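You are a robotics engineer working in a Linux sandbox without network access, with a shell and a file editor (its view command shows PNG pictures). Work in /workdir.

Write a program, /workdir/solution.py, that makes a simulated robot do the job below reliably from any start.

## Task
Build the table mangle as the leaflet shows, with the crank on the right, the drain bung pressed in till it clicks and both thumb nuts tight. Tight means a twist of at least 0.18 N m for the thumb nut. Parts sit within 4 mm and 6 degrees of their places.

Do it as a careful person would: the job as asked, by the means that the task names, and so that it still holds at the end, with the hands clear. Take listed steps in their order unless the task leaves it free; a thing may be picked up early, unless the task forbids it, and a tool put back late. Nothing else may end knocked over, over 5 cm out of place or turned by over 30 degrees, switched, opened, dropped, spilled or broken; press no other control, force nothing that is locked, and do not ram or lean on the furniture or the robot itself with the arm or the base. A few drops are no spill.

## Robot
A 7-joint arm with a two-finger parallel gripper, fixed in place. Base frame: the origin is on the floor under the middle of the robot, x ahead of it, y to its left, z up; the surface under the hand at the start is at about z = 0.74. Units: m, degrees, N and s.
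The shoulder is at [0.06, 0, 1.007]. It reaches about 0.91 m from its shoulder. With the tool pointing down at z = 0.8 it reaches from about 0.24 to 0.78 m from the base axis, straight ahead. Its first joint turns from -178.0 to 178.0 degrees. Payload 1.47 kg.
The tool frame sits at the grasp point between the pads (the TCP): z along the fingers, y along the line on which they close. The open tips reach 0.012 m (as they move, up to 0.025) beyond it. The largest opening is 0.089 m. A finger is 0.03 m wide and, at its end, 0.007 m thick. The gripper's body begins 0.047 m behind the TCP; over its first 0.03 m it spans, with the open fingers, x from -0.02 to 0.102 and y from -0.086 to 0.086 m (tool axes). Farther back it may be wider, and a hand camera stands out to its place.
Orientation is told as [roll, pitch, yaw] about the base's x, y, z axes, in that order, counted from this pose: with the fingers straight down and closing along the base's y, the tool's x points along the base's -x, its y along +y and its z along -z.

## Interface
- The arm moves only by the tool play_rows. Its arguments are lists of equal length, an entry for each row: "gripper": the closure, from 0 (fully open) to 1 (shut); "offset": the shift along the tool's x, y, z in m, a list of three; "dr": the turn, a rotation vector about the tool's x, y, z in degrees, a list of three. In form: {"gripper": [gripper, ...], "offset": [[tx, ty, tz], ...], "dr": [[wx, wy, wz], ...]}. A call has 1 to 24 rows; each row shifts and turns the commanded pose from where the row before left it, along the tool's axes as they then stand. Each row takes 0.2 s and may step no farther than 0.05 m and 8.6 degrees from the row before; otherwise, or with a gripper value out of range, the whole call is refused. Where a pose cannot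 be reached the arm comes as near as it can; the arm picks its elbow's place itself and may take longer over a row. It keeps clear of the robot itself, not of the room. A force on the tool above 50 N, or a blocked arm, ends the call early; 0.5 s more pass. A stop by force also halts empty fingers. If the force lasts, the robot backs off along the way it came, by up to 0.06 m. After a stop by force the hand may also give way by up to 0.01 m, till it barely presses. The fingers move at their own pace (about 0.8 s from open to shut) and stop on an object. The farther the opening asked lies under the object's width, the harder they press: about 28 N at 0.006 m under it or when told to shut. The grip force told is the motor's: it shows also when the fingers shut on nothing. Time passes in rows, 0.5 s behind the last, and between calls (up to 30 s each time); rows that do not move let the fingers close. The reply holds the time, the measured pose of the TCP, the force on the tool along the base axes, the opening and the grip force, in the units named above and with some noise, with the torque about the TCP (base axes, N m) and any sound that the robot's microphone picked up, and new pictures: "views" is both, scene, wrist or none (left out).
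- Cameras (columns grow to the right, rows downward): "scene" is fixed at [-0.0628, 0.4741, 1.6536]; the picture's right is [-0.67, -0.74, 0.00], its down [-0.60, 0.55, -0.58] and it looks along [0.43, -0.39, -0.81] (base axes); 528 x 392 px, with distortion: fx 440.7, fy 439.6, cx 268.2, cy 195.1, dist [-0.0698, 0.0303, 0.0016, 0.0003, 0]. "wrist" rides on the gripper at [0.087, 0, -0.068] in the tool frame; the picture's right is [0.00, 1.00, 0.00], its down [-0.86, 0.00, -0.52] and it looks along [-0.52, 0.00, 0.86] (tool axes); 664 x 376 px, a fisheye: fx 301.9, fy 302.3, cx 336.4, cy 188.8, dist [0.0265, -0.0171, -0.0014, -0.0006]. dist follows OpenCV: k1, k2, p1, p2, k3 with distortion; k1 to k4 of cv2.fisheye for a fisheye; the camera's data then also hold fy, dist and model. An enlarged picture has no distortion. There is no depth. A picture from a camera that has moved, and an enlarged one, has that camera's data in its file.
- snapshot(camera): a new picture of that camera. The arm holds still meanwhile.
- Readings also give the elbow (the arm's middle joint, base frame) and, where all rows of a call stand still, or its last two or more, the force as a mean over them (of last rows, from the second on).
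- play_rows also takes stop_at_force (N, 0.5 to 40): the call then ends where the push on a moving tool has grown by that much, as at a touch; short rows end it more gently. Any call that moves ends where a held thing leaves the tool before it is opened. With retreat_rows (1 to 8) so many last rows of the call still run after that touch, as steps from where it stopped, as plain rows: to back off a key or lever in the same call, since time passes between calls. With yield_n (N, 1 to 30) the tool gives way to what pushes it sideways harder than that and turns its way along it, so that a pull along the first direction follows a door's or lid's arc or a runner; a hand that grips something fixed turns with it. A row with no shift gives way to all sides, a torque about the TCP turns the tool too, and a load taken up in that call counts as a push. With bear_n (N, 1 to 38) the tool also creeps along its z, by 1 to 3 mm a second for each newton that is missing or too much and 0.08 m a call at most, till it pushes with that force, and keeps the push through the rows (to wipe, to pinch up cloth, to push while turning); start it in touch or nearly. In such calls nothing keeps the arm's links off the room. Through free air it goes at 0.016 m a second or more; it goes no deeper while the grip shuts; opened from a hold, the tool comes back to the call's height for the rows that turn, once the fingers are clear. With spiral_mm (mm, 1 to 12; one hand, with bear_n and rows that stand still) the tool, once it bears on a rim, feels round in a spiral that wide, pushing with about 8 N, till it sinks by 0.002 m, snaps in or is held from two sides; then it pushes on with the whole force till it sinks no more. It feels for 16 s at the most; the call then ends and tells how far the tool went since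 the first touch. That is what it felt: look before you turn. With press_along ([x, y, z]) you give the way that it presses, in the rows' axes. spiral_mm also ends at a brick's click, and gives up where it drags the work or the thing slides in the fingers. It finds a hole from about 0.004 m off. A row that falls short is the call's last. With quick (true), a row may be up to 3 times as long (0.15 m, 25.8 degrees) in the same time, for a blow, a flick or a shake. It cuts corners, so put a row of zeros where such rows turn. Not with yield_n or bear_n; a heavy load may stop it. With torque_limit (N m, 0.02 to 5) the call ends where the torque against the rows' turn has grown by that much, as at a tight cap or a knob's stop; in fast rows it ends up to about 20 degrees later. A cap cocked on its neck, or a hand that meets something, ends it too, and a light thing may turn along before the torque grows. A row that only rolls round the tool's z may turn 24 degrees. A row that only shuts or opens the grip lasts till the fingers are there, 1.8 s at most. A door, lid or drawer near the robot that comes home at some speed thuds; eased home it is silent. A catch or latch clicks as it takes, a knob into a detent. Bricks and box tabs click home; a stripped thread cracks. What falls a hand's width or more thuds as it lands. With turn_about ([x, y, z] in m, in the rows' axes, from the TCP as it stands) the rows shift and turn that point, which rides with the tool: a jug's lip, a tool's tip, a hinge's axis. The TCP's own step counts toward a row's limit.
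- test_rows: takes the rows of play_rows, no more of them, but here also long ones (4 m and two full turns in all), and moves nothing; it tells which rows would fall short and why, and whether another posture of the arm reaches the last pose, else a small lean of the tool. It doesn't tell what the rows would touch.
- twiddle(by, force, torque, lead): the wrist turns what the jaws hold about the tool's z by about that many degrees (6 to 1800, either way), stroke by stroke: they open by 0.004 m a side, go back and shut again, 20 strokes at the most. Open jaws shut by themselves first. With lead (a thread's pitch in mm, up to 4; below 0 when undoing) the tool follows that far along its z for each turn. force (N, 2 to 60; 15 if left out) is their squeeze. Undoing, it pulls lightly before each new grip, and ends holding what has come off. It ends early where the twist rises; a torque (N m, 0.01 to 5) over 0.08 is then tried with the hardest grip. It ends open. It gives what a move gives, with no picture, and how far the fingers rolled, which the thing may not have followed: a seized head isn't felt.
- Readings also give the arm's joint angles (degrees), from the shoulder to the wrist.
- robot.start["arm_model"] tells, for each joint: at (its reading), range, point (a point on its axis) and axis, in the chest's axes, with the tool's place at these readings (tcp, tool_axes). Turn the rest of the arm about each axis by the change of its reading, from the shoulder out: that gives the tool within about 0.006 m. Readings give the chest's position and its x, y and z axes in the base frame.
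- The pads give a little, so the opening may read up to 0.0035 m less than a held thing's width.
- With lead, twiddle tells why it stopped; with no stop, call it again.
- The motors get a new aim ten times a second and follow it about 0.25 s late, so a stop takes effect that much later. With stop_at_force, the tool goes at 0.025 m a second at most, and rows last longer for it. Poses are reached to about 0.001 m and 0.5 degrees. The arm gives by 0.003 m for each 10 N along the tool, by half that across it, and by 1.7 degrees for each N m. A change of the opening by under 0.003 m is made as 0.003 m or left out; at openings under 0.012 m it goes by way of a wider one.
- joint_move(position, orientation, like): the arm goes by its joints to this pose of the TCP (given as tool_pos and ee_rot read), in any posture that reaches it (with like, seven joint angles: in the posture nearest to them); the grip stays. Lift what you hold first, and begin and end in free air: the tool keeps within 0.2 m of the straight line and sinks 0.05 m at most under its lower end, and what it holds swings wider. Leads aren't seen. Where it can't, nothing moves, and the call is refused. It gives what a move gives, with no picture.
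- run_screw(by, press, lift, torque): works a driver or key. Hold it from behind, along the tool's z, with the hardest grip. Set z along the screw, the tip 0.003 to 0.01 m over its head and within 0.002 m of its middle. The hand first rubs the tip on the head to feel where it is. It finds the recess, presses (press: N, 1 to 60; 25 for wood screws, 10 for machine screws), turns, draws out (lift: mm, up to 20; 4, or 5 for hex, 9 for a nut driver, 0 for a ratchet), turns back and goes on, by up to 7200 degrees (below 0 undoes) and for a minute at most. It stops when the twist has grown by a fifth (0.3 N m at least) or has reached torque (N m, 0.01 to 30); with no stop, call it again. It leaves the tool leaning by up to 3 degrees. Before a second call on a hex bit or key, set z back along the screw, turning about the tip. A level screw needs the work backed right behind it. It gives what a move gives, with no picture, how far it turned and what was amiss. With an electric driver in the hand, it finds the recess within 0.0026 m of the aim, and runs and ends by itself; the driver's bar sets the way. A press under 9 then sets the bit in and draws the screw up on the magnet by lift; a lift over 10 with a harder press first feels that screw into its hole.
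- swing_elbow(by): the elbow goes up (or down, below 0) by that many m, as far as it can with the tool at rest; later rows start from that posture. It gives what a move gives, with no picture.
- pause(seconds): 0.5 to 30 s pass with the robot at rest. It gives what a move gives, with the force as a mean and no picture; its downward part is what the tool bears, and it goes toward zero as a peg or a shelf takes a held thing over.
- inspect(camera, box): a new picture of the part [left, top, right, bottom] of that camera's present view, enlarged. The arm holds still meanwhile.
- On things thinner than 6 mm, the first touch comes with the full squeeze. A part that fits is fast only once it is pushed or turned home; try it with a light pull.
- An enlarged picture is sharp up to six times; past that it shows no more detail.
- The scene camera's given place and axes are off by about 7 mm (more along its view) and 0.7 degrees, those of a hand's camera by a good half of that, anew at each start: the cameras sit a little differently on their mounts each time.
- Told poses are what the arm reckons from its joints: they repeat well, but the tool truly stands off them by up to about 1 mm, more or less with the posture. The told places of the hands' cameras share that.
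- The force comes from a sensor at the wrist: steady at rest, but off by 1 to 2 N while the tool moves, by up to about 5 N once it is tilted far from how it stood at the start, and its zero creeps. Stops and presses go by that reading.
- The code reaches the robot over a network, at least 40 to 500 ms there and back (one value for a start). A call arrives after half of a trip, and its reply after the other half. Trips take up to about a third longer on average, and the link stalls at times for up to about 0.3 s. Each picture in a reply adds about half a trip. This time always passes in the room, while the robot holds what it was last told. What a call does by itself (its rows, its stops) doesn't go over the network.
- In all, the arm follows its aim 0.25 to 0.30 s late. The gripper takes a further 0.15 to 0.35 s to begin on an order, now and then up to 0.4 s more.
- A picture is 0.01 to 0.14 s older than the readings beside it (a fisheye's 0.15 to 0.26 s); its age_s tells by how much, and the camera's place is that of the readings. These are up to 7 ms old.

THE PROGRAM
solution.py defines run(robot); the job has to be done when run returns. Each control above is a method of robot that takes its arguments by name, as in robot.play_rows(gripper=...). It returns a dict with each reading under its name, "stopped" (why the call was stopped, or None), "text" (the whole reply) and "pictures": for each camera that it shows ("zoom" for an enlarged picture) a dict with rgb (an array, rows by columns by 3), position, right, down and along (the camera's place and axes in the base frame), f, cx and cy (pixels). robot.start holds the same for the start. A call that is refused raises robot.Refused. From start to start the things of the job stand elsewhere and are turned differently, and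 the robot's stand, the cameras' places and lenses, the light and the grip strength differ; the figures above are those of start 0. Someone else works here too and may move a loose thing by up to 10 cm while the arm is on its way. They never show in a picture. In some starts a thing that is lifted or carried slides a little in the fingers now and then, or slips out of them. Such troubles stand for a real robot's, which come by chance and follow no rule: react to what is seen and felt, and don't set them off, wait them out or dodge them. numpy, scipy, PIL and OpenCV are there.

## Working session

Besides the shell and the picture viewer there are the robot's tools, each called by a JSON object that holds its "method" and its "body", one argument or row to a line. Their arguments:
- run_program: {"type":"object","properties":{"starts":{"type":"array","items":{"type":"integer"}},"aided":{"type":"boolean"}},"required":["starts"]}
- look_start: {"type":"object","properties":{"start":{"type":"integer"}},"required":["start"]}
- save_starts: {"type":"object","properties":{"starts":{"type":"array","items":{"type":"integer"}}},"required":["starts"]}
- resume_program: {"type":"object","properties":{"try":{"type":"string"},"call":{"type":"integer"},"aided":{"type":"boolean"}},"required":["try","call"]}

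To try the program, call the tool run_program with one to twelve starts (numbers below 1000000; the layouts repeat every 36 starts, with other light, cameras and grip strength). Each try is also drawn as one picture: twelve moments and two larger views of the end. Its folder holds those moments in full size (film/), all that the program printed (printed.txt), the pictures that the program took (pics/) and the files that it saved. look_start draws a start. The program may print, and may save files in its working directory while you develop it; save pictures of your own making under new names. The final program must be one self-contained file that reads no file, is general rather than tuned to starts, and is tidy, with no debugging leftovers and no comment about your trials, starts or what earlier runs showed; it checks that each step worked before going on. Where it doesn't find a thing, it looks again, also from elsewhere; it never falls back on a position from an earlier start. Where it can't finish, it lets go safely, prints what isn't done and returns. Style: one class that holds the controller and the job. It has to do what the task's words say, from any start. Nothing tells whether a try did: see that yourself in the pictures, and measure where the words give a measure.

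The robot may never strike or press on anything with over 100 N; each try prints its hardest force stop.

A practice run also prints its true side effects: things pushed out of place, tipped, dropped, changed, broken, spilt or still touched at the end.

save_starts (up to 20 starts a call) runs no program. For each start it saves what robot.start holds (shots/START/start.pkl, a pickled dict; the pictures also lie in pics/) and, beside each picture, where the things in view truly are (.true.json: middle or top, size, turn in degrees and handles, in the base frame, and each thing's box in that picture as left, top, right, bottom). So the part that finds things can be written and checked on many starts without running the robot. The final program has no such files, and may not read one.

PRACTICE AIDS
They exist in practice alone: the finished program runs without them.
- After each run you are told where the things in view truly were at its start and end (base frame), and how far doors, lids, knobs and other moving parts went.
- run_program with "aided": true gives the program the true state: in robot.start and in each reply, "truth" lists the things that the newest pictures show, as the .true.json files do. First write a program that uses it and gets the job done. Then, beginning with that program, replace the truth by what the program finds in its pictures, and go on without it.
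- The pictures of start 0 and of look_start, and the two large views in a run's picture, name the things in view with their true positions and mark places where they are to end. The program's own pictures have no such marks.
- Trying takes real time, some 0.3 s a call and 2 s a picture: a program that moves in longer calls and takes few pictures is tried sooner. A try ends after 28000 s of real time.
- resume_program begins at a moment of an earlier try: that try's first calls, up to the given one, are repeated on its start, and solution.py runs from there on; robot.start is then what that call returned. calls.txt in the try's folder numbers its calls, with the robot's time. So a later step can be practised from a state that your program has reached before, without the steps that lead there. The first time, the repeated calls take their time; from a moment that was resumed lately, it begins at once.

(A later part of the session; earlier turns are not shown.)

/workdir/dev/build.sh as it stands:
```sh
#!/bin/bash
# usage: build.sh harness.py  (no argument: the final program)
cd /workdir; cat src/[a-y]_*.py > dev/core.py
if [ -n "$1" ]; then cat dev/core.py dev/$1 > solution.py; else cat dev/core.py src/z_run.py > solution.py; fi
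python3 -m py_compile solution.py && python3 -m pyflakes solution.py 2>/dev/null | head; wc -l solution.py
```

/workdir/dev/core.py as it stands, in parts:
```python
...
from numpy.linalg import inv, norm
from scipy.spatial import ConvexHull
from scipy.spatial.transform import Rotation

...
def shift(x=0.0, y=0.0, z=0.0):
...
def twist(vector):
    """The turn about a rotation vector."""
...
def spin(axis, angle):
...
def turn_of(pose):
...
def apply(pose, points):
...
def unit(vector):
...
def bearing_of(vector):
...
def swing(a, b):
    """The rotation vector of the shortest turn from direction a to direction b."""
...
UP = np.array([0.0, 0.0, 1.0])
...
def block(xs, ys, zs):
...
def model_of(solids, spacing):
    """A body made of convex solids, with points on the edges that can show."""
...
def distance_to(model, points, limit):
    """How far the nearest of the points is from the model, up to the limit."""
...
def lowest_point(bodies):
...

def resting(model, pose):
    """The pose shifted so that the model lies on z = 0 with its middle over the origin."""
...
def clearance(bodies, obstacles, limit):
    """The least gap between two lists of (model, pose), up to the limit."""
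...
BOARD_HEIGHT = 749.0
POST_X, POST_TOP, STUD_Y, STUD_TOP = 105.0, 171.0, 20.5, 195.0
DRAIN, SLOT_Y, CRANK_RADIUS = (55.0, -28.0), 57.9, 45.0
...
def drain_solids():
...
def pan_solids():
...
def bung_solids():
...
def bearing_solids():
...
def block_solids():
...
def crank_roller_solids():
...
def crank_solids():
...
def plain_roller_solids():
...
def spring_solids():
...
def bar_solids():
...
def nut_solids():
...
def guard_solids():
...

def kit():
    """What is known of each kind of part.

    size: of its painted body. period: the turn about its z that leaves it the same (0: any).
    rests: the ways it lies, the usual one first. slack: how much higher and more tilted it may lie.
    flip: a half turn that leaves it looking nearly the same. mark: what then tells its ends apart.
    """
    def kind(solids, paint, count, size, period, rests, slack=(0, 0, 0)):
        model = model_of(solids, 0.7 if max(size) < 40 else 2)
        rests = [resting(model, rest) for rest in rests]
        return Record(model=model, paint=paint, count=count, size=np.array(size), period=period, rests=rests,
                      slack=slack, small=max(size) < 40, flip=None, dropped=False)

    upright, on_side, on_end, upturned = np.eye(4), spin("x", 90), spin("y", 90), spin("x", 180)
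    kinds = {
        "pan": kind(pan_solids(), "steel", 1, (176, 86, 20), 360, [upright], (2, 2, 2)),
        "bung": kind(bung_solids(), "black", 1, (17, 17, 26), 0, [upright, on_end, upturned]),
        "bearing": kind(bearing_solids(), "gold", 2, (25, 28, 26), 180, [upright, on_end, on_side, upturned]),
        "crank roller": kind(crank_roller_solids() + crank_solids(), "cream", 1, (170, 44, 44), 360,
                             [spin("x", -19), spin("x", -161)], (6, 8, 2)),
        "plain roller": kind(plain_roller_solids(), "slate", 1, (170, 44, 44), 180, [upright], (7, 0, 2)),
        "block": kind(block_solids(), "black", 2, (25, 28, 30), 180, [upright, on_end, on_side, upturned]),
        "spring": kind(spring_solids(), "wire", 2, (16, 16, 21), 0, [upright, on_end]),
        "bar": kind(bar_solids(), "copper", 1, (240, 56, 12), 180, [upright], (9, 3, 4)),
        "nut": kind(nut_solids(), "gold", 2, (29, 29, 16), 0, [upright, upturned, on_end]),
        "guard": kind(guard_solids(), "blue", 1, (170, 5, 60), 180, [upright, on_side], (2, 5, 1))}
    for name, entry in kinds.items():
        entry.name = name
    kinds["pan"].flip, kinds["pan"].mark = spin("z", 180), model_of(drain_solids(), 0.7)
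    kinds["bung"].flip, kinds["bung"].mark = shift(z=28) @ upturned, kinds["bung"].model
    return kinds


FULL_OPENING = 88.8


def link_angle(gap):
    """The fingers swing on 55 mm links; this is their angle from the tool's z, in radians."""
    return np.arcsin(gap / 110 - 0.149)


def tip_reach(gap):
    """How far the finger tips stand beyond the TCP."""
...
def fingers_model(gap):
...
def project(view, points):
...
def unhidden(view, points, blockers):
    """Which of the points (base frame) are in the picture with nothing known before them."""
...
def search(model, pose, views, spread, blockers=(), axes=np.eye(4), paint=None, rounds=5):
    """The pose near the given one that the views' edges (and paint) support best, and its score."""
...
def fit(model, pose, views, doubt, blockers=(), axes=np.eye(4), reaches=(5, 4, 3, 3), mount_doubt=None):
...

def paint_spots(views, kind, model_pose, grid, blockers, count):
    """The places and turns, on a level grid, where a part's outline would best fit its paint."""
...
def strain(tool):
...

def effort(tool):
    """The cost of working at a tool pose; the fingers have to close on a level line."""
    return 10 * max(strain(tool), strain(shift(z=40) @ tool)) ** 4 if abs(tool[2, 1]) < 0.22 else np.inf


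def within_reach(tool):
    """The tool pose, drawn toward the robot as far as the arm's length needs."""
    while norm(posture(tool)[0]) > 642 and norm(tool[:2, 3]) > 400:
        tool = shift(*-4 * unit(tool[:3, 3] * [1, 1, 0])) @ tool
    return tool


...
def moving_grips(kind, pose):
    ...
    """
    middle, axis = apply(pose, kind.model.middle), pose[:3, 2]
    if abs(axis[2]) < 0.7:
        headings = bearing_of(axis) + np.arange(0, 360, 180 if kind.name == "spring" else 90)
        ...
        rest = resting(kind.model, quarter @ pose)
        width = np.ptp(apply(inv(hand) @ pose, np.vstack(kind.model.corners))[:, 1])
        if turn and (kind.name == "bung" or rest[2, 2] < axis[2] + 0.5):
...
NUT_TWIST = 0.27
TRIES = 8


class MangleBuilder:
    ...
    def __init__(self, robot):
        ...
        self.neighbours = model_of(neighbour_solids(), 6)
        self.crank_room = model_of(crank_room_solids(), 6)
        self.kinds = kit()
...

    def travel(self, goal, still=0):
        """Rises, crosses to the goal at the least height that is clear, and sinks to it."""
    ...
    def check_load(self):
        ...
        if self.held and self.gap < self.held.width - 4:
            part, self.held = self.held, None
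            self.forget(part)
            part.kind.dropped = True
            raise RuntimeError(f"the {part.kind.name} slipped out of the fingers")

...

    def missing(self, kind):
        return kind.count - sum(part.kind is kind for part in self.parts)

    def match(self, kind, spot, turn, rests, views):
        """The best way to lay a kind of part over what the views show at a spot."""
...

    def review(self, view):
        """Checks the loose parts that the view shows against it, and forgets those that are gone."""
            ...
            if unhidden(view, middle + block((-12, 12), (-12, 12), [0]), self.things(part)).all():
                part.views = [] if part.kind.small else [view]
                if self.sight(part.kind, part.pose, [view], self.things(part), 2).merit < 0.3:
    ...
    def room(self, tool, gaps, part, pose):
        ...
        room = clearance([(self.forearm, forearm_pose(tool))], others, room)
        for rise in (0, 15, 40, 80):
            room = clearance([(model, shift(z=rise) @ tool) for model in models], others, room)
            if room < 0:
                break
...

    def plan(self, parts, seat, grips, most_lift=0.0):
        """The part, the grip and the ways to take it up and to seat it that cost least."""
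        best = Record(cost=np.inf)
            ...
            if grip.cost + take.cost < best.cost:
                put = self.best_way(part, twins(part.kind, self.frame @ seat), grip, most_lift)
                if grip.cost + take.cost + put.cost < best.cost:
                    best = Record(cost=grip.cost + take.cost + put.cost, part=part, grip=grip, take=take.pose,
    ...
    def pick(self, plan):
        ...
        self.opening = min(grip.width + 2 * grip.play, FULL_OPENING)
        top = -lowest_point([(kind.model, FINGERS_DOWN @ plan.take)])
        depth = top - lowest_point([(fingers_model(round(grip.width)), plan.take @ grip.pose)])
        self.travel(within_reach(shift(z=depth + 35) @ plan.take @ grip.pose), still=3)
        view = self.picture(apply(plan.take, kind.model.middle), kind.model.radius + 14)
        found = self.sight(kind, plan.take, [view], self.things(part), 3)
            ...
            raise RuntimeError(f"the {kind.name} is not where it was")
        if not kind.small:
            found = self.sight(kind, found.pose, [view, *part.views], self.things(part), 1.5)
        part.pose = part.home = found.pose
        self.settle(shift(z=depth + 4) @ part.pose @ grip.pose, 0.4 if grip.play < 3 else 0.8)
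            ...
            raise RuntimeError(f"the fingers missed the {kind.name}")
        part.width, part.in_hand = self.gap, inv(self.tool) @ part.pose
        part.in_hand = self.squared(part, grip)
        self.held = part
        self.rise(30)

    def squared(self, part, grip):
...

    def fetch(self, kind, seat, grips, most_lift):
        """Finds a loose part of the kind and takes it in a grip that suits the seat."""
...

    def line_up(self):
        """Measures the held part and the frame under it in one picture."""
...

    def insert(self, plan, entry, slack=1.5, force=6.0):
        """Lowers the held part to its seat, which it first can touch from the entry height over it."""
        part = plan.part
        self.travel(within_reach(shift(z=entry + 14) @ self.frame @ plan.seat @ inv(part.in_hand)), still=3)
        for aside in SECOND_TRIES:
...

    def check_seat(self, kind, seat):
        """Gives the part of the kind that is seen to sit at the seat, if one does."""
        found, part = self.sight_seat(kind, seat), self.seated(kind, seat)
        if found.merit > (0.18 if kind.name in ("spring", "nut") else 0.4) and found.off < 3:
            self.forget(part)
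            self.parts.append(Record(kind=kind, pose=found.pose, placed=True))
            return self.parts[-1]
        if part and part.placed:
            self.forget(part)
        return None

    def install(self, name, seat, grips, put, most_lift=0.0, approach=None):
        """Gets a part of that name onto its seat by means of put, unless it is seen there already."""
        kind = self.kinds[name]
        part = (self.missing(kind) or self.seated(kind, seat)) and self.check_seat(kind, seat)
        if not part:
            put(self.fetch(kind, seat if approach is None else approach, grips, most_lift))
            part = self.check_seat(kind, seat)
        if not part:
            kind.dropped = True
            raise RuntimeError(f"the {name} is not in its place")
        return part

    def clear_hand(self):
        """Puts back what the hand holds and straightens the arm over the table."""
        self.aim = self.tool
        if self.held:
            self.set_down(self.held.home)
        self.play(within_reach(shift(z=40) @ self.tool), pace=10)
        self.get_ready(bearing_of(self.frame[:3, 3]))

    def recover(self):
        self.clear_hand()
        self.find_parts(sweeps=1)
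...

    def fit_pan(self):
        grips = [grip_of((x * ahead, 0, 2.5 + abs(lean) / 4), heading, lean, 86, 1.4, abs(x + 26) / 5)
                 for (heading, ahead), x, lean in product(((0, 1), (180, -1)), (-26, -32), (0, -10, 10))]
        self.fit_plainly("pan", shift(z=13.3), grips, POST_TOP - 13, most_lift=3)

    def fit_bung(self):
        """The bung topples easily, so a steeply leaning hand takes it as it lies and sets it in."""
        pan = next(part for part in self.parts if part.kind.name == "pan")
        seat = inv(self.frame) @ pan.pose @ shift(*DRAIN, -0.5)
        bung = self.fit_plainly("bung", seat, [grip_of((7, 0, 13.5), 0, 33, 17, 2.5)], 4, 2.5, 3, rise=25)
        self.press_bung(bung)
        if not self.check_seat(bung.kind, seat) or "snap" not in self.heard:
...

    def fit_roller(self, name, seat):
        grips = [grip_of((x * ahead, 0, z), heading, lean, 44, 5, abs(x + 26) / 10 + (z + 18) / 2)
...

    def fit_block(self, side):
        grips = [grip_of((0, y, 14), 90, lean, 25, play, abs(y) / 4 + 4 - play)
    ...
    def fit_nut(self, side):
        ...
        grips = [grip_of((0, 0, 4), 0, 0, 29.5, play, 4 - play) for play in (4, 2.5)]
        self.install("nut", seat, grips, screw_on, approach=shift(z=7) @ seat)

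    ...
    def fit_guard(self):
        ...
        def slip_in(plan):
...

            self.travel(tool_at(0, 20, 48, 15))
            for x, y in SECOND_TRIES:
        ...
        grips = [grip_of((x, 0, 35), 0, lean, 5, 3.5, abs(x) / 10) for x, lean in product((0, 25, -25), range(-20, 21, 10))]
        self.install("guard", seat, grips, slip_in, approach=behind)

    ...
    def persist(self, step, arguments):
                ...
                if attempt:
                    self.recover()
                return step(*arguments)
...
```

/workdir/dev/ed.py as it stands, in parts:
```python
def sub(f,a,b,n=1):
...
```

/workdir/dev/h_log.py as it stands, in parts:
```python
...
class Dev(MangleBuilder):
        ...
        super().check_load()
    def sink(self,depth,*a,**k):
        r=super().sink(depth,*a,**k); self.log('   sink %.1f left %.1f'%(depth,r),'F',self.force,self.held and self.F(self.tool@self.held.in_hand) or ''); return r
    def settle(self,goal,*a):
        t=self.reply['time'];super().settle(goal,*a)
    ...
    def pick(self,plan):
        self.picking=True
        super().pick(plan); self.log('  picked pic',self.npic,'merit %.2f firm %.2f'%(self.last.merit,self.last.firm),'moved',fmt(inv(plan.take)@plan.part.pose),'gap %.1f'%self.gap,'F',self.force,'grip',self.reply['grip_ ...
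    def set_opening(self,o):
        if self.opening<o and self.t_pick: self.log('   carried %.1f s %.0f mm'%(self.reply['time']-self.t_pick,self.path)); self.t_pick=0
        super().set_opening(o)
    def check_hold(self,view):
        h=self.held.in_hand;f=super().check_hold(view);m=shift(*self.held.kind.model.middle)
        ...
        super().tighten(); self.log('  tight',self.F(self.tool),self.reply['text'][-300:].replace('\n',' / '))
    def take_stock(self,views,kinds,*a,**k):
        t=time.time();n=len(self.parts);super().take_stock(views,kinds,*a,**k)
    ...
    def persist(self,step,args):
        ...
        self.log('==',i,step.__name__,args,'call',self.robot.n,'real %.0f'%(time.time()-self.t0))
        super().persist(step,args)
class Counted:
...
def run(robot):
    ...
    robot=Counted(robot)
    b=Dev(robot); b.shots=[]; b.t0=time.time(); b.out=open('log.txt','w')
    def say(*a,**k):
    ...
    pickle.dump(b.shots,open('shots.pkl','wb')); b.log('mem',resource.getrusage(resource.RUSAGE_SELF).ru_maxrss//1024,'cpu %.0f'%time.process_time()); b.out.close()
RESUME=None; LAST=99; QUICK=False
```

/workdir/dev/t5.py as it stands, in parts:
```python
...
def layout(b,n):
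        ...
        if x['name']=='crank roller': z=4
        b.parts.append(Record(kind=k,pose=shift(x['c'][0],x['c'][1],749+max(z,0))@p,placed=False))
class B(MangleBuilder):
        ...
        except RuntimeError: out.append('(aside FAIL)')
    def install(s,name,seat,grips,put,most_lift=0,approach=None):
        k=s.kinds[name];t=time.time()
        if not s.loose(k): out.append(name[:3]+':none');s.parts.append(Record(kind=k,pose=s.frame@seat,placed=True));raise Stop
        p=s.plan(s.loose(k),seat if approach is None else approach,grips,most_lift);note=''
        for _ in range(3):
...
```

View /tmp/a.png

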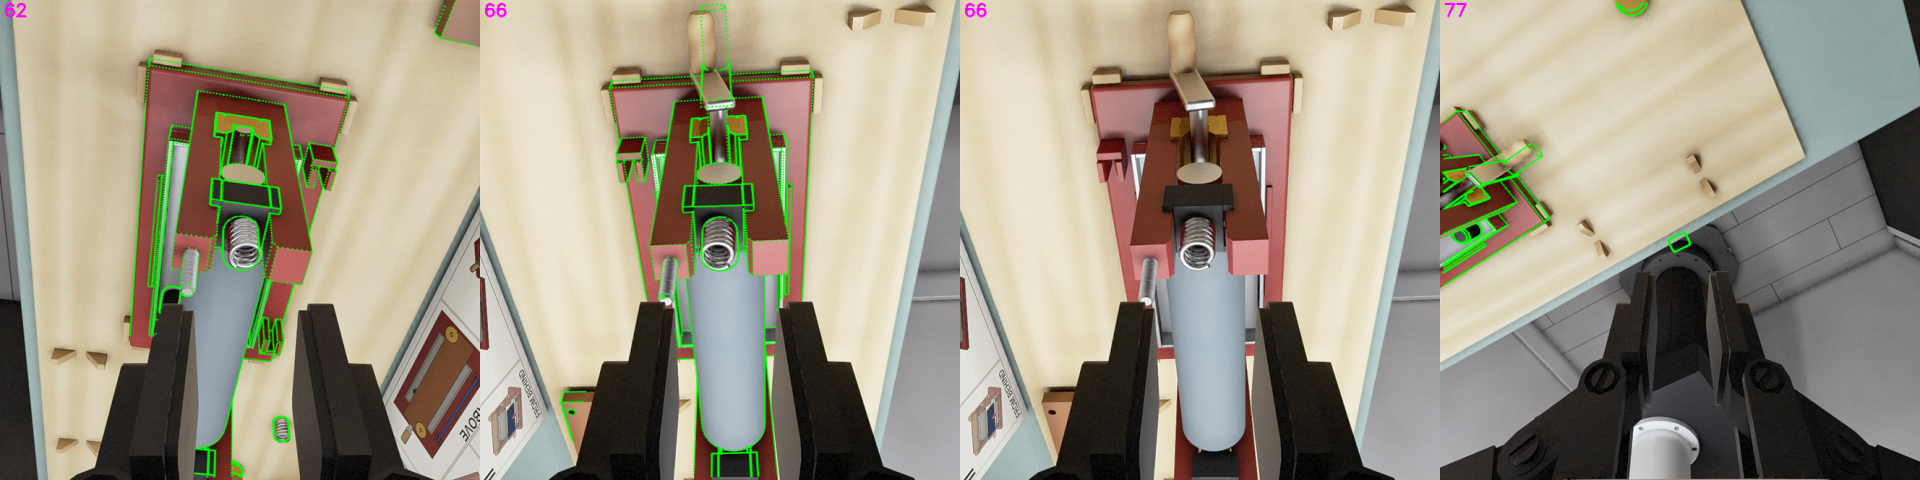

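```bash
cd /workdir; cp -r src src_ctx5a; python3 - <<'E'
exec(open('dev/ed.py').read())
# ---------------- geometry
sub(A,"from scipy.spatial import ConvexHull\n","from scipy.ndimage import maximum_filter1d\nfrom scipy.spatial import ConvexHull\n")
sub(A,"def resting(model, pose):",'''def extent(model, pose, way):
    """The least and the greatest place of a model along a direction."""
    places = apply(pose, np.vstack(model.corners)) @ way
    return places.min(), places.max()


def resting(model, pose):''')
# ---------------- models
cut(B,"def kit():","FULL_OPENING =",'''def kit():
    """What is known of each kind of part.

    size: of its painted body. period: the turn about its z that leaves it the same (0: any).
    rests: the ways it can lie, the usual one first. slack: how much higher and more tilted it may lie.
    flip: a half turn that leaves it looking nearly the same. mark: what then tells its ends apart.
    lost_at: where one of them got out of hand.
    """
    def kind(solids, paint, count, size, period, rests, slack=(0, 0, 0)):
        model = model_of(solids, 0.7 if max(size) < 40 else 2)
        rests = [resting(model, rest) for rest in rests]
        return Record(model=model, paint=paint, count=count, size=np.array(size), period=period, rests=rests,
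                      slack=slack, small=max(size) < 40, flip=None, lost_at=None)

    def rolled(first, last, step):
        return [spin("x", angle) for angle in range(first, last, step)]

    upright, on_side, on_end, upturned = np.eye(4), spin("x", 90), spin("y", 90), spin("x", 180)
    kinds = {
        "pan": kind(pan_solids(), "steel", 1, (176, 86, 20), 360, rolled(0, 360, 45), (2, 2, 2)),
        "bung": kind(bung_solids(), "black", 1, (17, 17, 26), 0, [upright, on_end, upturned]),
        "bearing": kind(bearing_solids(), "gold", 2, (25, 28, 26), 180, [upright, on_end, on_side, upturned]),
        "crank roller": kind(crank_roller_solids() + crank_solids(), "cream", 1, (170, 44, 44), 360,
                             rolled(-19, 341, 36), (6, 8, 2)),
        "plain roller": kind(plain_roller_solids(), "slate", 1, (170, 44, 44), 180, [upright], (7, 0, 2)),
        "block": kind(block_solids(), "black", 2, (25, 28, 30), 180, [upright, on_end, on_side, upturned]),
        "spring": kind(spring_solids(), "wire", 2, (16, 16, 21), 0, [upright, on_end]),
        "bar": kind(bar_solids(), "copper", 1, (240, 56, 12), 180, rolled(0, 360, 45), (9, 3, 4)),
        "nut": kind(nut_solids(), "gold", 2, (29, 29, 16), 0, [upright, upturned, on_end]),
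        "guard": kind(guard_solids(), "blue", 1, (170, 5, 60), 180, rolled(0, 180, 30), (2, 5, 1))}
    for name, entry in kinds.items():
        entry.name = name
    kinds["pan"].flip, kinds["pan"].mark = spin("z", 180), model_of(drain_solids(), 0.7)
    kinds["bung"].flip, kinds["bung"].mark = shift(z=28) @ upturned, kinds["bung"].model
    return kinds


def righted(kind, pose):
    """Of the poses that look alike, the one with the part's y level or its z upward."""
    if kind.name == "plain roller":
        return pose @ spin("x", np.degrees(np.arctan2(-pose[2, 1], pose[2, 2])))
    if kind.period == 0:
        pose = pose @ spin("z", np.degrees(np.arctan2(pose[2, 1], pose[2, 0])))
    if kind.name in ("guard", "spring") and pose[2, 2] < 0:
        return pose @ shift(z=2 * kind.model.middle[2]) @ spin("y", 180)
    return pose


''')
# ---------------- vision
cut(C,"def paint_spots(",None,'''def paint_spots(views, kind, rest, grid, blockers, count):
    """The score, place and turn of the spots on a level grid where a part's outline best fits its paint."""
    seen, painted = np.full(grid.shape[:2], 0.3), np.zeros(grid.shape[:2])
    for view in views:
        clear = unhidden(view, grid.reshape(-1, 3), blockers).reshape(seen.shape)
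        seen += clear
        painted += clear * paint_at(view, kind.paint, project(view, grid))
    cell = norm(grid[0, 1, :2] - grid[0, 0, :2])
    half = abs(rest[:2, :3]) @ kind.size / 2 + 2
    steps = np.arange(-round(norm(half) / cell) - 4, round(norm(half) / cell) + 5) * cell
    turns = [0] if kind.small else range(0, 180, 10)
    scores = []
    for turn in turns:
        beyond = (abs(np.dstack(np.meshgrid(steps, steps)) @ spin("z", turn)[:2, :2]) - half).max(2)
        inner, ring = beyond < 0, (beyond > 3) & (beyond < 13)
        scores.append(cv2.filter2D(painted / seen, -1, inner / inner.sum() - ring / ring.sum()))
    best, spots = np.max(scores, axis=0), []
    while len(spots) < count and best.max() > 0.12:
        row, column = np.unravel_index(best.argmax(), best.shape)
        turn = turns[np.argmax([score[row, column] for score in scores])]
        spots.append((best[row, column], grid[row, column], turn))
        best[norm(grid - grid[row, column], axis=2) < 20 + half.max() / 2] = 0
    return spots
''')
# ---------------- arm
cut(D,"def effort(","def within_reach(",'''def effort(tool):
    """The cost of working at a tool pose; the fingers had best close on a level line."""
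    return 10 * max(strain(tool), strain(shift(z=40) @ tool)) ** 4 + 6 * abs(tool[2, 1])


def way_out(tool):
    """The direction in which the fingers come off a part: as near to upward as their pads allow."""
    return unit(UP - tool[2, 1] * tool[:3, 1])


''')
sub(D,'''    middle, axis = apply(pose, kind.model.middle), pose[:3, 2]
''','''    upward = max([*pose[:3, :3].T, *-pose[:3, :3].T], key=lambda axis: axis[2])
    pose = twist(swing(upward, UP)) @ pose
    middle, axis = apply(pose, kind.model.middle), pose[:3, 2]
''')
sub(D,"width = np.ptp(apply(inv(hand) @ pose, np.vstack(kind.model.corners))[:, 1])","width = np.ptp(extent(kind.model, pose, hand[:3, 1]))")
# ---------------- class
cut(E,"    def travel(self","    def settle(",'''    def lifted(self, tool, floor, margin):
        """The tool pose raised till the hand and its load are over the floor height and clear of things."""
        low = lowest_point(self.bodies(tool)) - BOARD_HEIGHT
        obstacles, height = self.obstacles(), max(low, floor)
        while height < 225 and clearance(self.bodies(within_reach(shift(z=height - low) @ tool)),
                                         obstacles, margin) < margin:
            height += 20
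        return shift(z=height - low) @ tool

    def travel(self, goal, still=0, margin=20.0):
        """Crosses to the goal no higher than it has to, leaving and arriving straight up and down."""
        self.aim = start = self.tool
        turn = norm(turn_of(inv(start) @ goal))
        floor, spacing = (CARRY_HEIGHT, 30) if self.held else (100, 40)
        if norm(goal[:2, 3] - start[:2, 3]) < 40 and turn < 30:
            floor, margin = 0, min(clearance(self.bodies(end), self.obstacles(), margin) for end in (start, goal)) - 2
        level = blend(start, goal, 2 + int(max(norm(goal[:3, 3] - start[:3, 3]) / spacing, turn / 7.5)))
        lifts = np.array([self.lifted(pose, floor, margin)[2, 3] - pose[2, 3] for pose in level])
        heights = np.array([pose[2, 3] for pose in level])
        needed = np.maximum(heights, maximum_filter1d((heights + lifts) * (lifts > 0), 3))
        arch = np.minimum(np.maximum.accumulate(needed), np.maximum.accumulate(needed[::-1])[::-1])
        way = [within_reach(shift(z=rise) @ pose) for rise, pose in zip(arch - heights, level)]
        self.move(*way, goal, pace=49, still=still)

    def bring(self, goal, margin=20.0):
        """Carries the held part to the goal. Rather than over the work, it goes low round its back."""
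        model = self.held.kind.model
        here, there = (apply(inv(self.frame) @ tool @ self.held.in_hand, model.middle) for tool in (self.tool, goal))
        side, back = np.sign(here[0]), 100 + 0.4 * self.gap
        if abs(here[0]) > 125 and side * there[0] < 50:
            stops = [side * (140 + model.radius)] * int(here[1] < 90) + [1.4 * there[0]]
            for x in stops:
                stop = shift(*self.frame[:3, :3] @ ((x, back, 0) - there)) @ goal
                self.travel(within_reach(self.lifted(stop, CARRY_HEIGHT, 20)))
        self.travel(goal, 3, margin)

''')
cut(E,"    def sink(self","    def set_opening(",'''    def sink(self, depth, force=5.0, pace=4.0, up=UP):
        """Goes straight down till it has gone the depth or meets the force; gives the depth left."""
        start = self.tool[:3, 3]
        stopped = self.play(shift(*-depth * up) @ self.aim, pace=pace, stop_at_force=force)
        self.check_load()
        return depth - (start - self.tool[:3, 3]) @ up if stopped else 0.0

    def rise(self, height, up=UP):
        self.move(within_reach(shift(*height * up) @ self.aim), pace=15)

''')
sub(E,"            part.kind.dropped = True\n","            part.kind.lost_at = self.tool[:3, 3]\n")
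sub(E,"TRIES = 8\n","CARRY_HEIGHT = 55.0\nTRIES = 8\n")
cut(E,"    def match(self","    def review(self",'''    def match(self, kind, spot, turn, views, fallen):
        """The best way to lay a kind of part over what the views show round a spot (its middle).

        A part that has fallen may lie any way up, and tilted too.
        """
        blockers = self.things()
        views = sorted(views, key=lambda view: norm(project(view, spot) / view.size - 0.5)
                       - unhidden(view, spot + block((-9, 9), (-9, 9), [0]), blockers).sum())[:3]
        rise, roll, pitch = kind.slack
        if kind.small:
            spread = (7, 7, 7 * fallen, 0, 0, 18)
        else:
            spread = (35, 20, 20, 25, 12, 8) if fallen else (35, 15, rise / 2, roll, pitch, 7)
        guesses = []
        for rest in kind.rests if fallen or kind.name == "bung" else kind.rests[:1]:
            period = kind.period if abs(rest[2, 2]) > 0.9 or not kind.small else 360
            for more in range(0, period or 1, 30 if kind.small else 180):
                axes = spin("z", bearing_of(self.frame[:3, 0]) + turn + more)
                pose = shift(*spot - apply(rest, kind.model.middle)) @ axes @ rest
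                if kind.small and not fallen:
                    pose[2, 3] += apply(rest - kind.rests[0], kind.model.middle)[2]
                guesses.append(search(kind.model, pose, views, spread, blockers, axes, kind.paint,
                                      rounds=3 if kind.small else 7))
        guesses = [pose for pose, _ in sorted(guesses, key=lambda guess: -guess[1])[:3 + 2 * fallen]]
        doubt = 2 if kind.small else 4
        finds = [self.sight(kind, pose, views, blockers, doubt, (3, 0, 0) if fallen and kind.small else kind.slack)
                 for pose in guesses]
        for pose in guesses if fallen else ():
            tilted = self.sight(kind, pose, views, blockers, 2 * doubt, (12, 50, 50) if kind.small else (12, 20, 8))
            finds.append(self.sight(kind, tilted.pose, views, blockers, 2, (3, 6, 6 if kind.small else 2)))
            finds[-1].merit -= 0.06 * kind.small
        best = max(finds, key=lambda found: found.merit)
        best.pose = righted(kind, best.pose) if fallen else best.pose
        return best

    def sight(self, kind, pose, views, blockers, doubt, slack=None):
        """Measures a part that lies within about the doubt (mm) and the slack of a pose."""
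        rise, roll, pitch = slack or kind.slack
        axes = spin("z", bearing_of(pose[:3, 0]))
        turn = np.degrees(0.8 * doubt / kind.model.radius)
        pose, score = search(kind.model, pose, views, (doubt, doubt, rise / 2, roll / 2, pitch / 2, turn),
                             blockers, axes, kind.paint, rounds=4)
        found = fit(kind.model, pose, views, (doubt, doubt, 0.4 + rise, min(roll, 8), min(pitch, 8), turn),
                    blockers, axes)
        found.merit = score * found.support
        return found

    def ground(self, beyond):
        """A grid on the board, the frame's base and the pan, and with beyond also on the table round them."""
        x, y = np.meshgrid(np.arange(-399.0, 400 + 120 * beyond, 3), np.arange(-138.0, 187 + 60 * beyond, 3))
        pan = any(part.placed and part.kind.name == "pan" for part in self.parts)
        z = np.select([pan & (abs(x) < 86) & (abs(y) < 41), (abs(x) < 125) & (abs(y - 4) < 64), (x < 400) & (y < 187)],
                      [17, 13, 0], -9)
        return apply(self.frame, np.dstack([x, y, z]))

    def likely_spots(self, kind, views, fallen):
        """Where the views show the kind's paint. A fallen part may also lie up on something."""
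        rest = kind.rests[2 if fallen and kind.name == "guard" else 0]
        grid = self.ground(fallen) + (apply(rest, kind.model.middle)[2] + kind.slack[0] / 2) * UP
        count, things, spots = 10 if kind.small else 2, self.things(), []
        for height in range(0, 190, 20 if kind.small else 36) if fallen else (0,):
            for score, spot, turn in paint_spots(views, kind, rest, grid + height * UP, things, count):
                gap = min(distance_to(model, apply(inv(pose), [spot]), 200) for model, pose in things)
                if height == 0 or 2 < gap < kind.model.radius:
                    spots.append((score + 0.1 * (height == 0), spot, turn))
        return [spot[1:] for spot in sorted(spots, key=lambda spot: -spot[0])[:count + 2 * fallen]]

    def take_stock(self, views, kinds, fallen=False):
        """Adds the missing parts of these kinds that the views show."""
        for kind in sorted(filter(self.missing, kinds), key=lambda kind: -kind.size.prod()):
            finds = []
            for spot, turn in self.likely_spots(kind, views, fallen):
                if sum(found.merit > 0.65 for found in finds) < self.missing(kind):
                    finds.append(self.match(kind, spot, turn, views, fallen))
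            for found in sorted(finds, key=lambda found: -found.merit):
                free = clearance([(kind.model, found.pose)], self.things(), 1) > -2.5 - 2.5 * fallen
                misled = sum(other is kind and norm((pose - found.pose)[:3, 3]) < 15 for other, pose in self.misses)
                if found.merit > 0.42 + 0.05 * misled and free and self.missing(kind):
                    self.parts.append(Record(kind=kind, pose=found.pose, placed=False, fallen=fallen, views=[]))

    def look_round(self, point, distance, radius):
        return [self.look(point, turn, lean, distance, radius) for turn, lean in ((85, 0), (0, -25), (-85, 0))]

    def find_parts(self, views=(), sweeps=6):
        """Looks where parts were lost and then over the board, from side after side, till none is missing."""
        kinds = list(self.kinds.values())
        for kind in filter(self.missing, kinds):
            if kind.lost_at is not None:
                spot = np.array([*kind.lost_at[:2], BOARD_HEIGHT + 60])
                views, kind.lost_at = [*self.look_round(spot, 330, 220), self.look(spot, 0, 20, 330, 220)], None
                self.review(views[1])
                self.take_stock(views, [kind], fallen=True)
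        sides = ((0, -10), (70, -10), (-70, -10), (0, -35), (100, 5), (-100, 5))
        for sweep, (turn, lean) in enumerate(sides[:sweeps]):
            if not any(map(self.missing, kinds)):
                return
            for x in (-270, 0, 270):
                views = [*views[-7:], self.look(apply(self.frame, [x, 20, 10]), turn, lean)]
                self.review(views[-1])
            self.take_stock(views, kinds)
            if sweep:
                self.take_stock(views, kinds, fallen=True)

    def examine(self, part):
        """Looks closely at a fallen part from three sides to learn just how it lies."""
        kind = part.kind
        middle = apply(part.pose, kind.model.middle)
        views = self.look_round(middle, 200 + kind.model.radius, 30 + kind.model.radius)
        self.forget(part)
        found = self.match(kind, middle, bearing_of((inv(self.frame) @ part.pose)[:3, 0]), views, True)
        if found.merit < 0.35:
            self.misses.append((kind, part.pose))
        else:
            self.parts.append(Record(kind=kind, pose=found.pose, placed=False, fallen=False, views=views))

''')
sub(E,"part.views = [] if part.kind.small else [view]","part.views = [] if part.kind.small else [*part.views[-2:], view]")
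sub(E,'''        for rise in (0, 15, 40, 80):
            room = clearance([(model, shift(z=rise) @ tool) for model in models], others, room)
''','''        for rise in (0, 15, 40, 80):
            room = clearance([(model, shift(*rise * way_out(tool)) @ tool) for model in models], others, room)
''')
sub(E,'''    def plan(self, parts, seat, grips, most_lift=0.0):
        """The part, the grip and the ways to take it up and to seat it that cost least."""''','''    def plan(self, parts, seats, grips, most_lift=0.0):
        """The part, the grip and the ways to take it up and to put it on one of the seats that cost least."""''')
sub(E,'''                put = self.best_way(part, twins(part.kind, self.frame @ seat), grip, most_lift)
''','''                poses = [pose for seat in seats for pose in twins(part.kind, self.frame @ seat)]
                put = self.best_way(part, [pose for pose in poses if abs((pose @ grip.pose)[2, 1]) < 0.3],
                                    grip, most_lift)
''')
cut(E,"        top = -lowest_point(","        view = self.picture(apply(plan.take",'''        up = way_out(plan.take @ grip.pose)
        depth = (extent(kind.model, plan.take, up)[1]
                 - extent(fingers_model(round(grip.width)), plan.take @ grip.pose, up)[0])
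        self.travel(within_reach(shift(*(depth + 35) * up) @ plan.take @ grip.pose), still=3)
''')
sub(E,'''        if not kind.small:
            found = self.sight(kind, found.pose, [view, *part.views]''','''        if part.views:
            found = self.sight(kind, found.pose, [view, *part.views]''')
cut(E,"        part.pose = part.home = found.pose","        part.width, part.in_hand",'''        part.pose, part.views = found.pose, []
        goal = part.pose @ grip.pose
        self.settle(shift(*(depth + 4) * up) @ goal, 0.4 if grip.play < 3 else 0.8)
        if self.sink((self.tool - goal)[:3, 3] @ up, up=up) > max(2, 0.3 * depth):
            self.snags.append(self.tool)
            self.rise(depth + 20, up)
            self.forget(part)
            raise RuntimeError(f"the fingers met something at the {kind.name}")
        self.set_opening(grip.width - 8)
        if not -4 < self.gap - grip.width < 2.5:
            self.set_opening(grip.width + 2 * grip.play)
            self.rise(depth + 20, up)
            self.lose(part)
            raise RuntimeError(f"the fingers missed the {kind.name}")
''')
sub(E,'''            self.rise(depth + 20, up)
            self.forget(part)
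''','''            self.rise(depth + 20, up)
            self.lose(part)
''')
sub(E,"        self.held = part\n        self.rise(30)\n","        self.held, part.home = part, part.pose\n        self.rise(30, unit(up + UP))\n")
sub(E,'''            part, self.held = self.held, None
            self.forget(part)
            part.kind.lost_at = self.tool[:3, 3]
''','''            part, self.held = self.held, None
            part.pose = self.tool @ part.in_hand
            self.lose(part)
''')
sub(E,'''    def missing(self, kind):''','''    def lose(self, part):
        """Forgets a part that may have fallen, but for where to start looking."""
        self.forget(part)
        part.kind.lost_at = apply(part.pose, part.kind.model.middle)

    def missing(self, kind):''')
cut(E,"    def fetch(self","    def line_up(",'''    def fetch(self, kind, seats, grips, most_lift):
        """Finds a loose part of the kind and takes it in a grip that suits one of the seats."""
        for _ in range(8):
            if self.missing(kind):
                self.find_parts()
            if not self.loose(kind):
                raise RuntimeError(f"the {kind.name} was not found")
            count = len(self.parts)
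            for part in self.loose(kind):
                if part.fallen:
                    self.examine(part)
            if len(self.parts) == count:
                middles = [apply(part.pose, kind.model.middle) for part in self.loose(kind)]
                self.review(self.look(np.mean(middles, axis=0)))
            if len(self.parts) < count:
                self.find_parts(sweeps=2)
                continue
            if kind.flip is not None:
                self.tell_ends(self.loose(kind)[0])
            plan = self.plan(self.loose(kind), seats, grips, most_lift)
            if plan:
                self.pick(plan)
                return plan
            self.move_aside(self.loose(kind)[0], grips)
        raise RuntimeError(f"the {kind.name} could not be taken")

''')
sub(E,"def insert(self, plan, entry, slack=1.5, force=6.0):","def insert(self, plan, entry, slack=1.5, force=6.0, margin=20.0):")
sub(E,"self.travel(within_reach(shift(z=entry + 14) @ self.frame @ plan.seat @ inv(part.in_hand)), still=3)","self.bring(within_reach(shift(z=entry + 14) @ self.frame @ plan.seat @ inv(part.in_hand)), margin)")
cut(E,"    def check_seat(","    def clear_hand(",'''    def check_seat(self, kind, seat):
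        """Gives the part of the kind that is seen to sit at the seat, if one does."""
        found, part = self.sight_seat(kind, seat), self.seated(kind, seat)
        least_merit, most_off = {"spring": (0.2, 6), "nut": (0.18, 2.5)}.get(kind.name, (0.4, 3))
        if found.merit > least_merit and found.off < most_off:
            self.forget(part)
            kind.lost_at = None
            self.parts.append(Record(kind=kind, pose=found.pose if kind.name == "pan" else self.frame @ seat,
                                     placed=True))
            return self.parts[-1]
        if part and part.placed:
            self.lose(part)
        return None

    def install(self, name, seat, grips, put, most_lift=0.0, aims=None):
        """Gets a part of that name onto its seat by means of put, unless it is seen there already.

        aims are the poses that the hand has to be able to hold it in, if not the seat itself.
        """
        kind = self.kinds[name]
        part = (self.missing(kind) or self.seated(kind, seat)) and self.check_seat(kind, seat)
        if not part:
            put(self.fetch(kind, aims or [seat], grips, most_lift))
            part = self.check_seat(kind, seat)
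        if not part:
            raise RuntimeError(f"the {name} is not in its place")
        return part

''')
cut(E,"    def recover(self):",None,"")
sub(F,"self.recover()","self.clear_hand()")
sub(F,"approach=shift(z=7) @ seat","aims=[shift(z=7) @ seat]")
sub(F,"approach=behind","aims=[behind]")
sub(F,"self.travel(tool_at(0, 20, 48, 15))","self.bring(tool_at(0, 20, 48, 15))")
cut(F,"    def fit_pan(self):","    def fit_bung(",'''    def fit_pan(self):
        """The pan comes in from behind, over the guard's sockets and between the posts."""
        def slide_in(plan):
            self.insert(plan, 28, margin=4)
            self.release(plan, 40)

        grips = [grip_of((x * ahead, 0, 2.5 + abs(lean) / 4), heading, lean, 86, 1.4, abs(x + 26) / 5)
                 for (heading, ahead), x, lean in product(((0, 1), (180, -1)), (-26, -32), (0, -10, 10))]
        self.install("pan", shift(z=13.3), grips, slide_in, 3)

''')
cut(F,"    def fit_roller(self","    def fit_block(",'''    def fit_roller(self, name, height, rolls):
        """Sets a roller into the slots; the hand may take it from any of these angles round its axis."""
        def lower(plan):
            self.insert(plan, POST_TOP + 15 - height, 2.5)
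            self.release(plan, 60)

        grips = []
        for roll, (heading, ahead), x, z, lean in product(rolls, ((0, 1), (180, -1)), (-26, 0), (-18, -10),
                                                          range(-20, 21, 10)):
            grips.append(grip_of((x * ahead, 0, z), heading, lean, 44, 5, abs(x + 26) / 10 + (z + 18) / 2))
            grips[-1].pose = spin("x", -roll) @ grips[-1].pose
        seats = [shift(z=height) @ spin("x", roll) for roll in rolls]
        return self.install(name, seats[0], grips, lower, aims=seats)

    def fit_crank_roller(self):
        for part in [part for part in self.parts if part.kind.small and not part.placed]:
            if clearance([(part.kind.model, part.pose)], [(self.crank_room, self.frame)], 1) < 1:
                self.move_aside(part)
        roller = self.fit_roller("crank roller", 69, range(-20, 340, 20))
        for _ in range(3):
            angle = self.crank_angle(roller)
            if abs(angle) < 4 or abs(angle) > 115:
                return
            self.lower_crank(angle)

    def crank_angle(self, roller):
        """Looks how far the handle stands from hanging straight down; toward the back is positive."""
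        view = self.look(apply(self.frame, [150, 0, 50]), -85, 20, 260, 90)
        blockers, guesses = self.things(roller), []
        for angle in range(-180, 180, 15):
            pose = self.frame @ shift(z=69) @ spin("x", angle - 90)
            guesses.append(search(self.crank, pose, [view], (2, 0, 0, 9, 0, 0), blockers, self.frame @ shift(z=69),
                                  rounds=3))
        roller.pose = max(guesses, key=lambda guess: guess[1])[0]
        handle = (inv(self.frame) @ roller.pose)[:3, 1]
        return np.degrees(np.arctan2(handle[1], -handle[2]))

    def lower_crank(self, angle):
        """Eases the handle down with the shut fingers till it hangs as in the leaflet."""
        side = np.sign(angle)
        hand = spin("y", 12) @ hand_at(90) @ shift(z=-tip_reach(0))
        way = [self.frame @ shift(162, side * (21 + CRANK_RADIUS * np.sin(turn)), 62 - CRANK_RADIUS * np.cos(turn)) @ hand
               for turn in np.radians(np.linspace(abs(angle) + 20, 0, 7))]
        self.set_opening(0)
        self.travel(shift(z=20) @ way[0])
        self.play(*way, pace=5, stop_at_force=8)
        self.move(shift(*15 * side * self.frame[:3, 1]) @ self.aim, pace=8)
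        self.rise(70)

    def fit_plain_roller(self):
        self.fit_roller("plain roller", 113, (0, -25, 25))

''')
sub(E,"        self.crank_room =","        self.crank = model_of(crank_solids(), 1.5)\n        self.crank_room =")
# ---------------- harness
sub(H,"    def take_stock(self,views,kinds,*a,**k):",'''    def crank_angle(self,r):
        a=super().crank_angle(r); self.log('  crank %.1f'%a,'pic',self.npic); return a
    def match(self,kind,spot,turn,views,fallen):
        f=super().match(kind,spot,turn,views,fallen)
        if fallen and f.merit>0.3: self.log('    match',kind.name,'%.2f sup %.2f n %d'%(f.merit,f.support,f.count),self.F(f.pose),'pics',[v.n for v in views])
        return f
    doom=None
    def move(self,*poses,**k):
        if self.held and self.doom is not None:
            d=self.path; last=self.aim
            for i,p in enumerate(poses):
                d+=norm((p-last)[:3,3]); last=p
                if d>self.doom:
                    self.doom=None; o=self.opening; self.play(*poses[:max(i-1,0)] or [self.aim],pace=k.get('pace',45))
                    self.opening=min(self.gap+6,88.8); self.play(*poses[max(i-1,0):i+2],pace=k.get('pace',45)); self.play(still=1); self.log('  FORCED')
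                    self.set_opening(max(o-6,0)); self.check_load(); return self.move(*poses[i+1:] or poses[-1:],**k)
        super().move(*poses,**k)
    def take_stock(self,views,kinds,*a,**k):''')
sub(H,"        self.picking=True\n","        self.picking=True; self.doom=None\n")
sub(H,"'grip',self.reply['grip_force'])\n","""'grip',self.reply['grip_force'])
        name=plan.part.kind.name
        if self.fresh and hasattr(plan,'seat') and self.rng.random()<DROPS.get(name,DROPS.get('*',0)):
            self.doom=self.rng.uniform(40,{'bung':200,'guard':450,'crank roller':850}.get(name,650)); self.fresh=False
""")
sub(H,"        super().persist(step,args)","        self.fresh=True\n        super().persist(step,args)")
sub(H,"b.t0=time.time();","b.t0=time.time(); b.rng=np.random.default_rng();")
sub(H,"QUICK=False","QUICK=False; DROPS={}")
sub('dev/t5.py',"most_lift=0,approach=None","most_lift=0,aims=None")
sub('dev/t5.py',"seat if approach is None else approach","aims or [seat]",0)
sub('dev/t5.py',"placed=False))","placed=False,fallen=False))")
E
dev/build.sh h_log.py; (python3 dev/t5.py "[0,14,6]" & python3 dev/t4.py '021_start[45]' '020*' '022*'; wait) 2>&1 | tail -22
```

```text
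1748 solution.py
0 0 17 pan:11 bun+:19 bea:8 bea:14 cra:2 pla:2 blo:3 blo:9 spr:11 spr:11 bar:2 nut:2 nut:2 gua:3
4 19s missing ['crank roller'] pla 0.62 pan 0.64 blo 0.53 blo 0.46 bun 0.64 spr 0.67
5 14s missing [] cra 0.68 blo 0.61 blo 0.62 bun 0.69
0 1 6 pan:11 bun+:19 cra:3
1 17s missing ['crank roller'] pla 0.69 pan 0.68 blo 0.60 blo 0.54 bun 0.48 !spr 0.36 spr 0.69
14 16s missing [] cra 0.63 pla 0.68 pan 0.62 pan 0.65 blo 0.52 blo 0.59 !spr 0.34 spr 0.70
14 0 16 pan:11 bun:22 bea:7 bea:13 cra:2 pla:3 blo:3 blo:3 spr:12 spr:13 bar:20 nut:2 nut:2 gua:6
14 1 5 pan:11 bun:21 cra:2
2 13s missing [] cra 0.70 pan 0.63 blo 0.60 blo 0.57 !spr 0.39
6 0 13 pan:11 bun:25 bea:8 bea:13 cra:2 pla:2 blo:3 blo:3 spr:12 spr:12 bar:4 nut:2 nut:3 gua:8
4 16s missing ['crank roller'] pla 0.59 pan 0.64 blo 0.53 blo 0.45 bun 0.64 spr 0.66
6 1 2 pan:11 bun:20 cra:2
```

```bash
cd /workdir; python3 - <<'E'
exec(open('dev/ed.py').read())
sub(B,"    size: of its painted body.","    size, core: of its painted body and its middle.")
sub(B,"slack=slack, small","core=model.middle, slack=slack, small")
sub(B,'''    kinds["pan"].flip,''','''    kinds["crank roller"].core = np.zeros(3)
    kinds["pan"].flip,''')
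sub(E,'''                pose = shift(*spot - apply(rest, kind.model.middle)) @ axes @ rest
                if kind.small and not fallen:
                    pose[2, 3] += apply(rest - kind.rests[0], kind.model.middle)[2]
''','''                pose = shift(*spot) @ axes @ shift(*-apply(rest, kind.core)) @ rest
                if not fallen:
                    pose[2, 3] += apply(rest - kind.rests[0], kind.core)[2]
''')
sub(E,"(apply(rest, kind.model.middle)[2] + kind.slack[0] / 2)","(apply(rest, kind.core)[2] + kind.slack[0] / 2)")
sub(E,'''        middle = apply(part.pose, kind.model.middle)
        views = self.look_round''','''        middle = apply(part.pose, kind.core)
        views = self.look_round''')
sub(E,'''        """The best way to lay a kind of part over what the views show round a spot (its middle).''','''        """The best way to lay a kind of part over what the views show round a spot.''')
E
python3 dev/t4.py '021_start[457]' '020*' '022*' '010*' '011_start[389]*'; dev/build.sh h_log.py; echo "QUICK=True; DROPS={'*':0.6}" >> solution.py
```

```text
4 15s missing [] cra 0.69 pla 0.62 pan 0.64 blo 0.53 blo 0.46 bun 0.64 spr 0.67
5 10s missing [] blo 0.61 blo 0.62 bun 0.69
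7 12s missing [] cra 0.67 pla 0.68 pan 0.64 blo 0.65 blo 0.65 bun 0.63 !bun 0.30 !bun 0.34 !spr 0.37
1 12s missing [] cra 0.66 pla 0.69 pan 0.68 blo 0.60 blo 0.54 bun 0.48 !spr 0.36 spr 0.69
14 10s missing [] cra 0.66 pla 0.68 pan 0.62 pan 0.65 blo 0.52 blo 0.59 !spr 0.34 spr 0.70
2 10s missing [] pan 0.63 blo 0.60 blo 0.57 !spr 0.39
4 15s missing [] cra 0.69 pla 0.59 pan 0.64 blo 0.53 blo 0.45 bun 0.64 spr 0.66
16 8s missing ['spring'] cra 0.67 pla 0.68 pan 0.67 spr 0.66 e3
32 11s missing [] cra 0.70 pan 0.66 blo 0.61
3 10s missing [] blo 0.66 blo 0.61 bun 0.67
33 11s missing [] cra 0.70 pla 0.65 pan 0.50 pan 0.59 blo 0.61 blo 0.61 spr 0.55
8 8s missing [] pla 0.70 pan 0.64 pan 0.65 blo 0.67 spr 0.69
9 9s missing [] cra 0.61 pla 0.60 blo 0.49 blo 0.55 bun 0.53 !spr 0.33 spr 0.56
1749 solution.py
```

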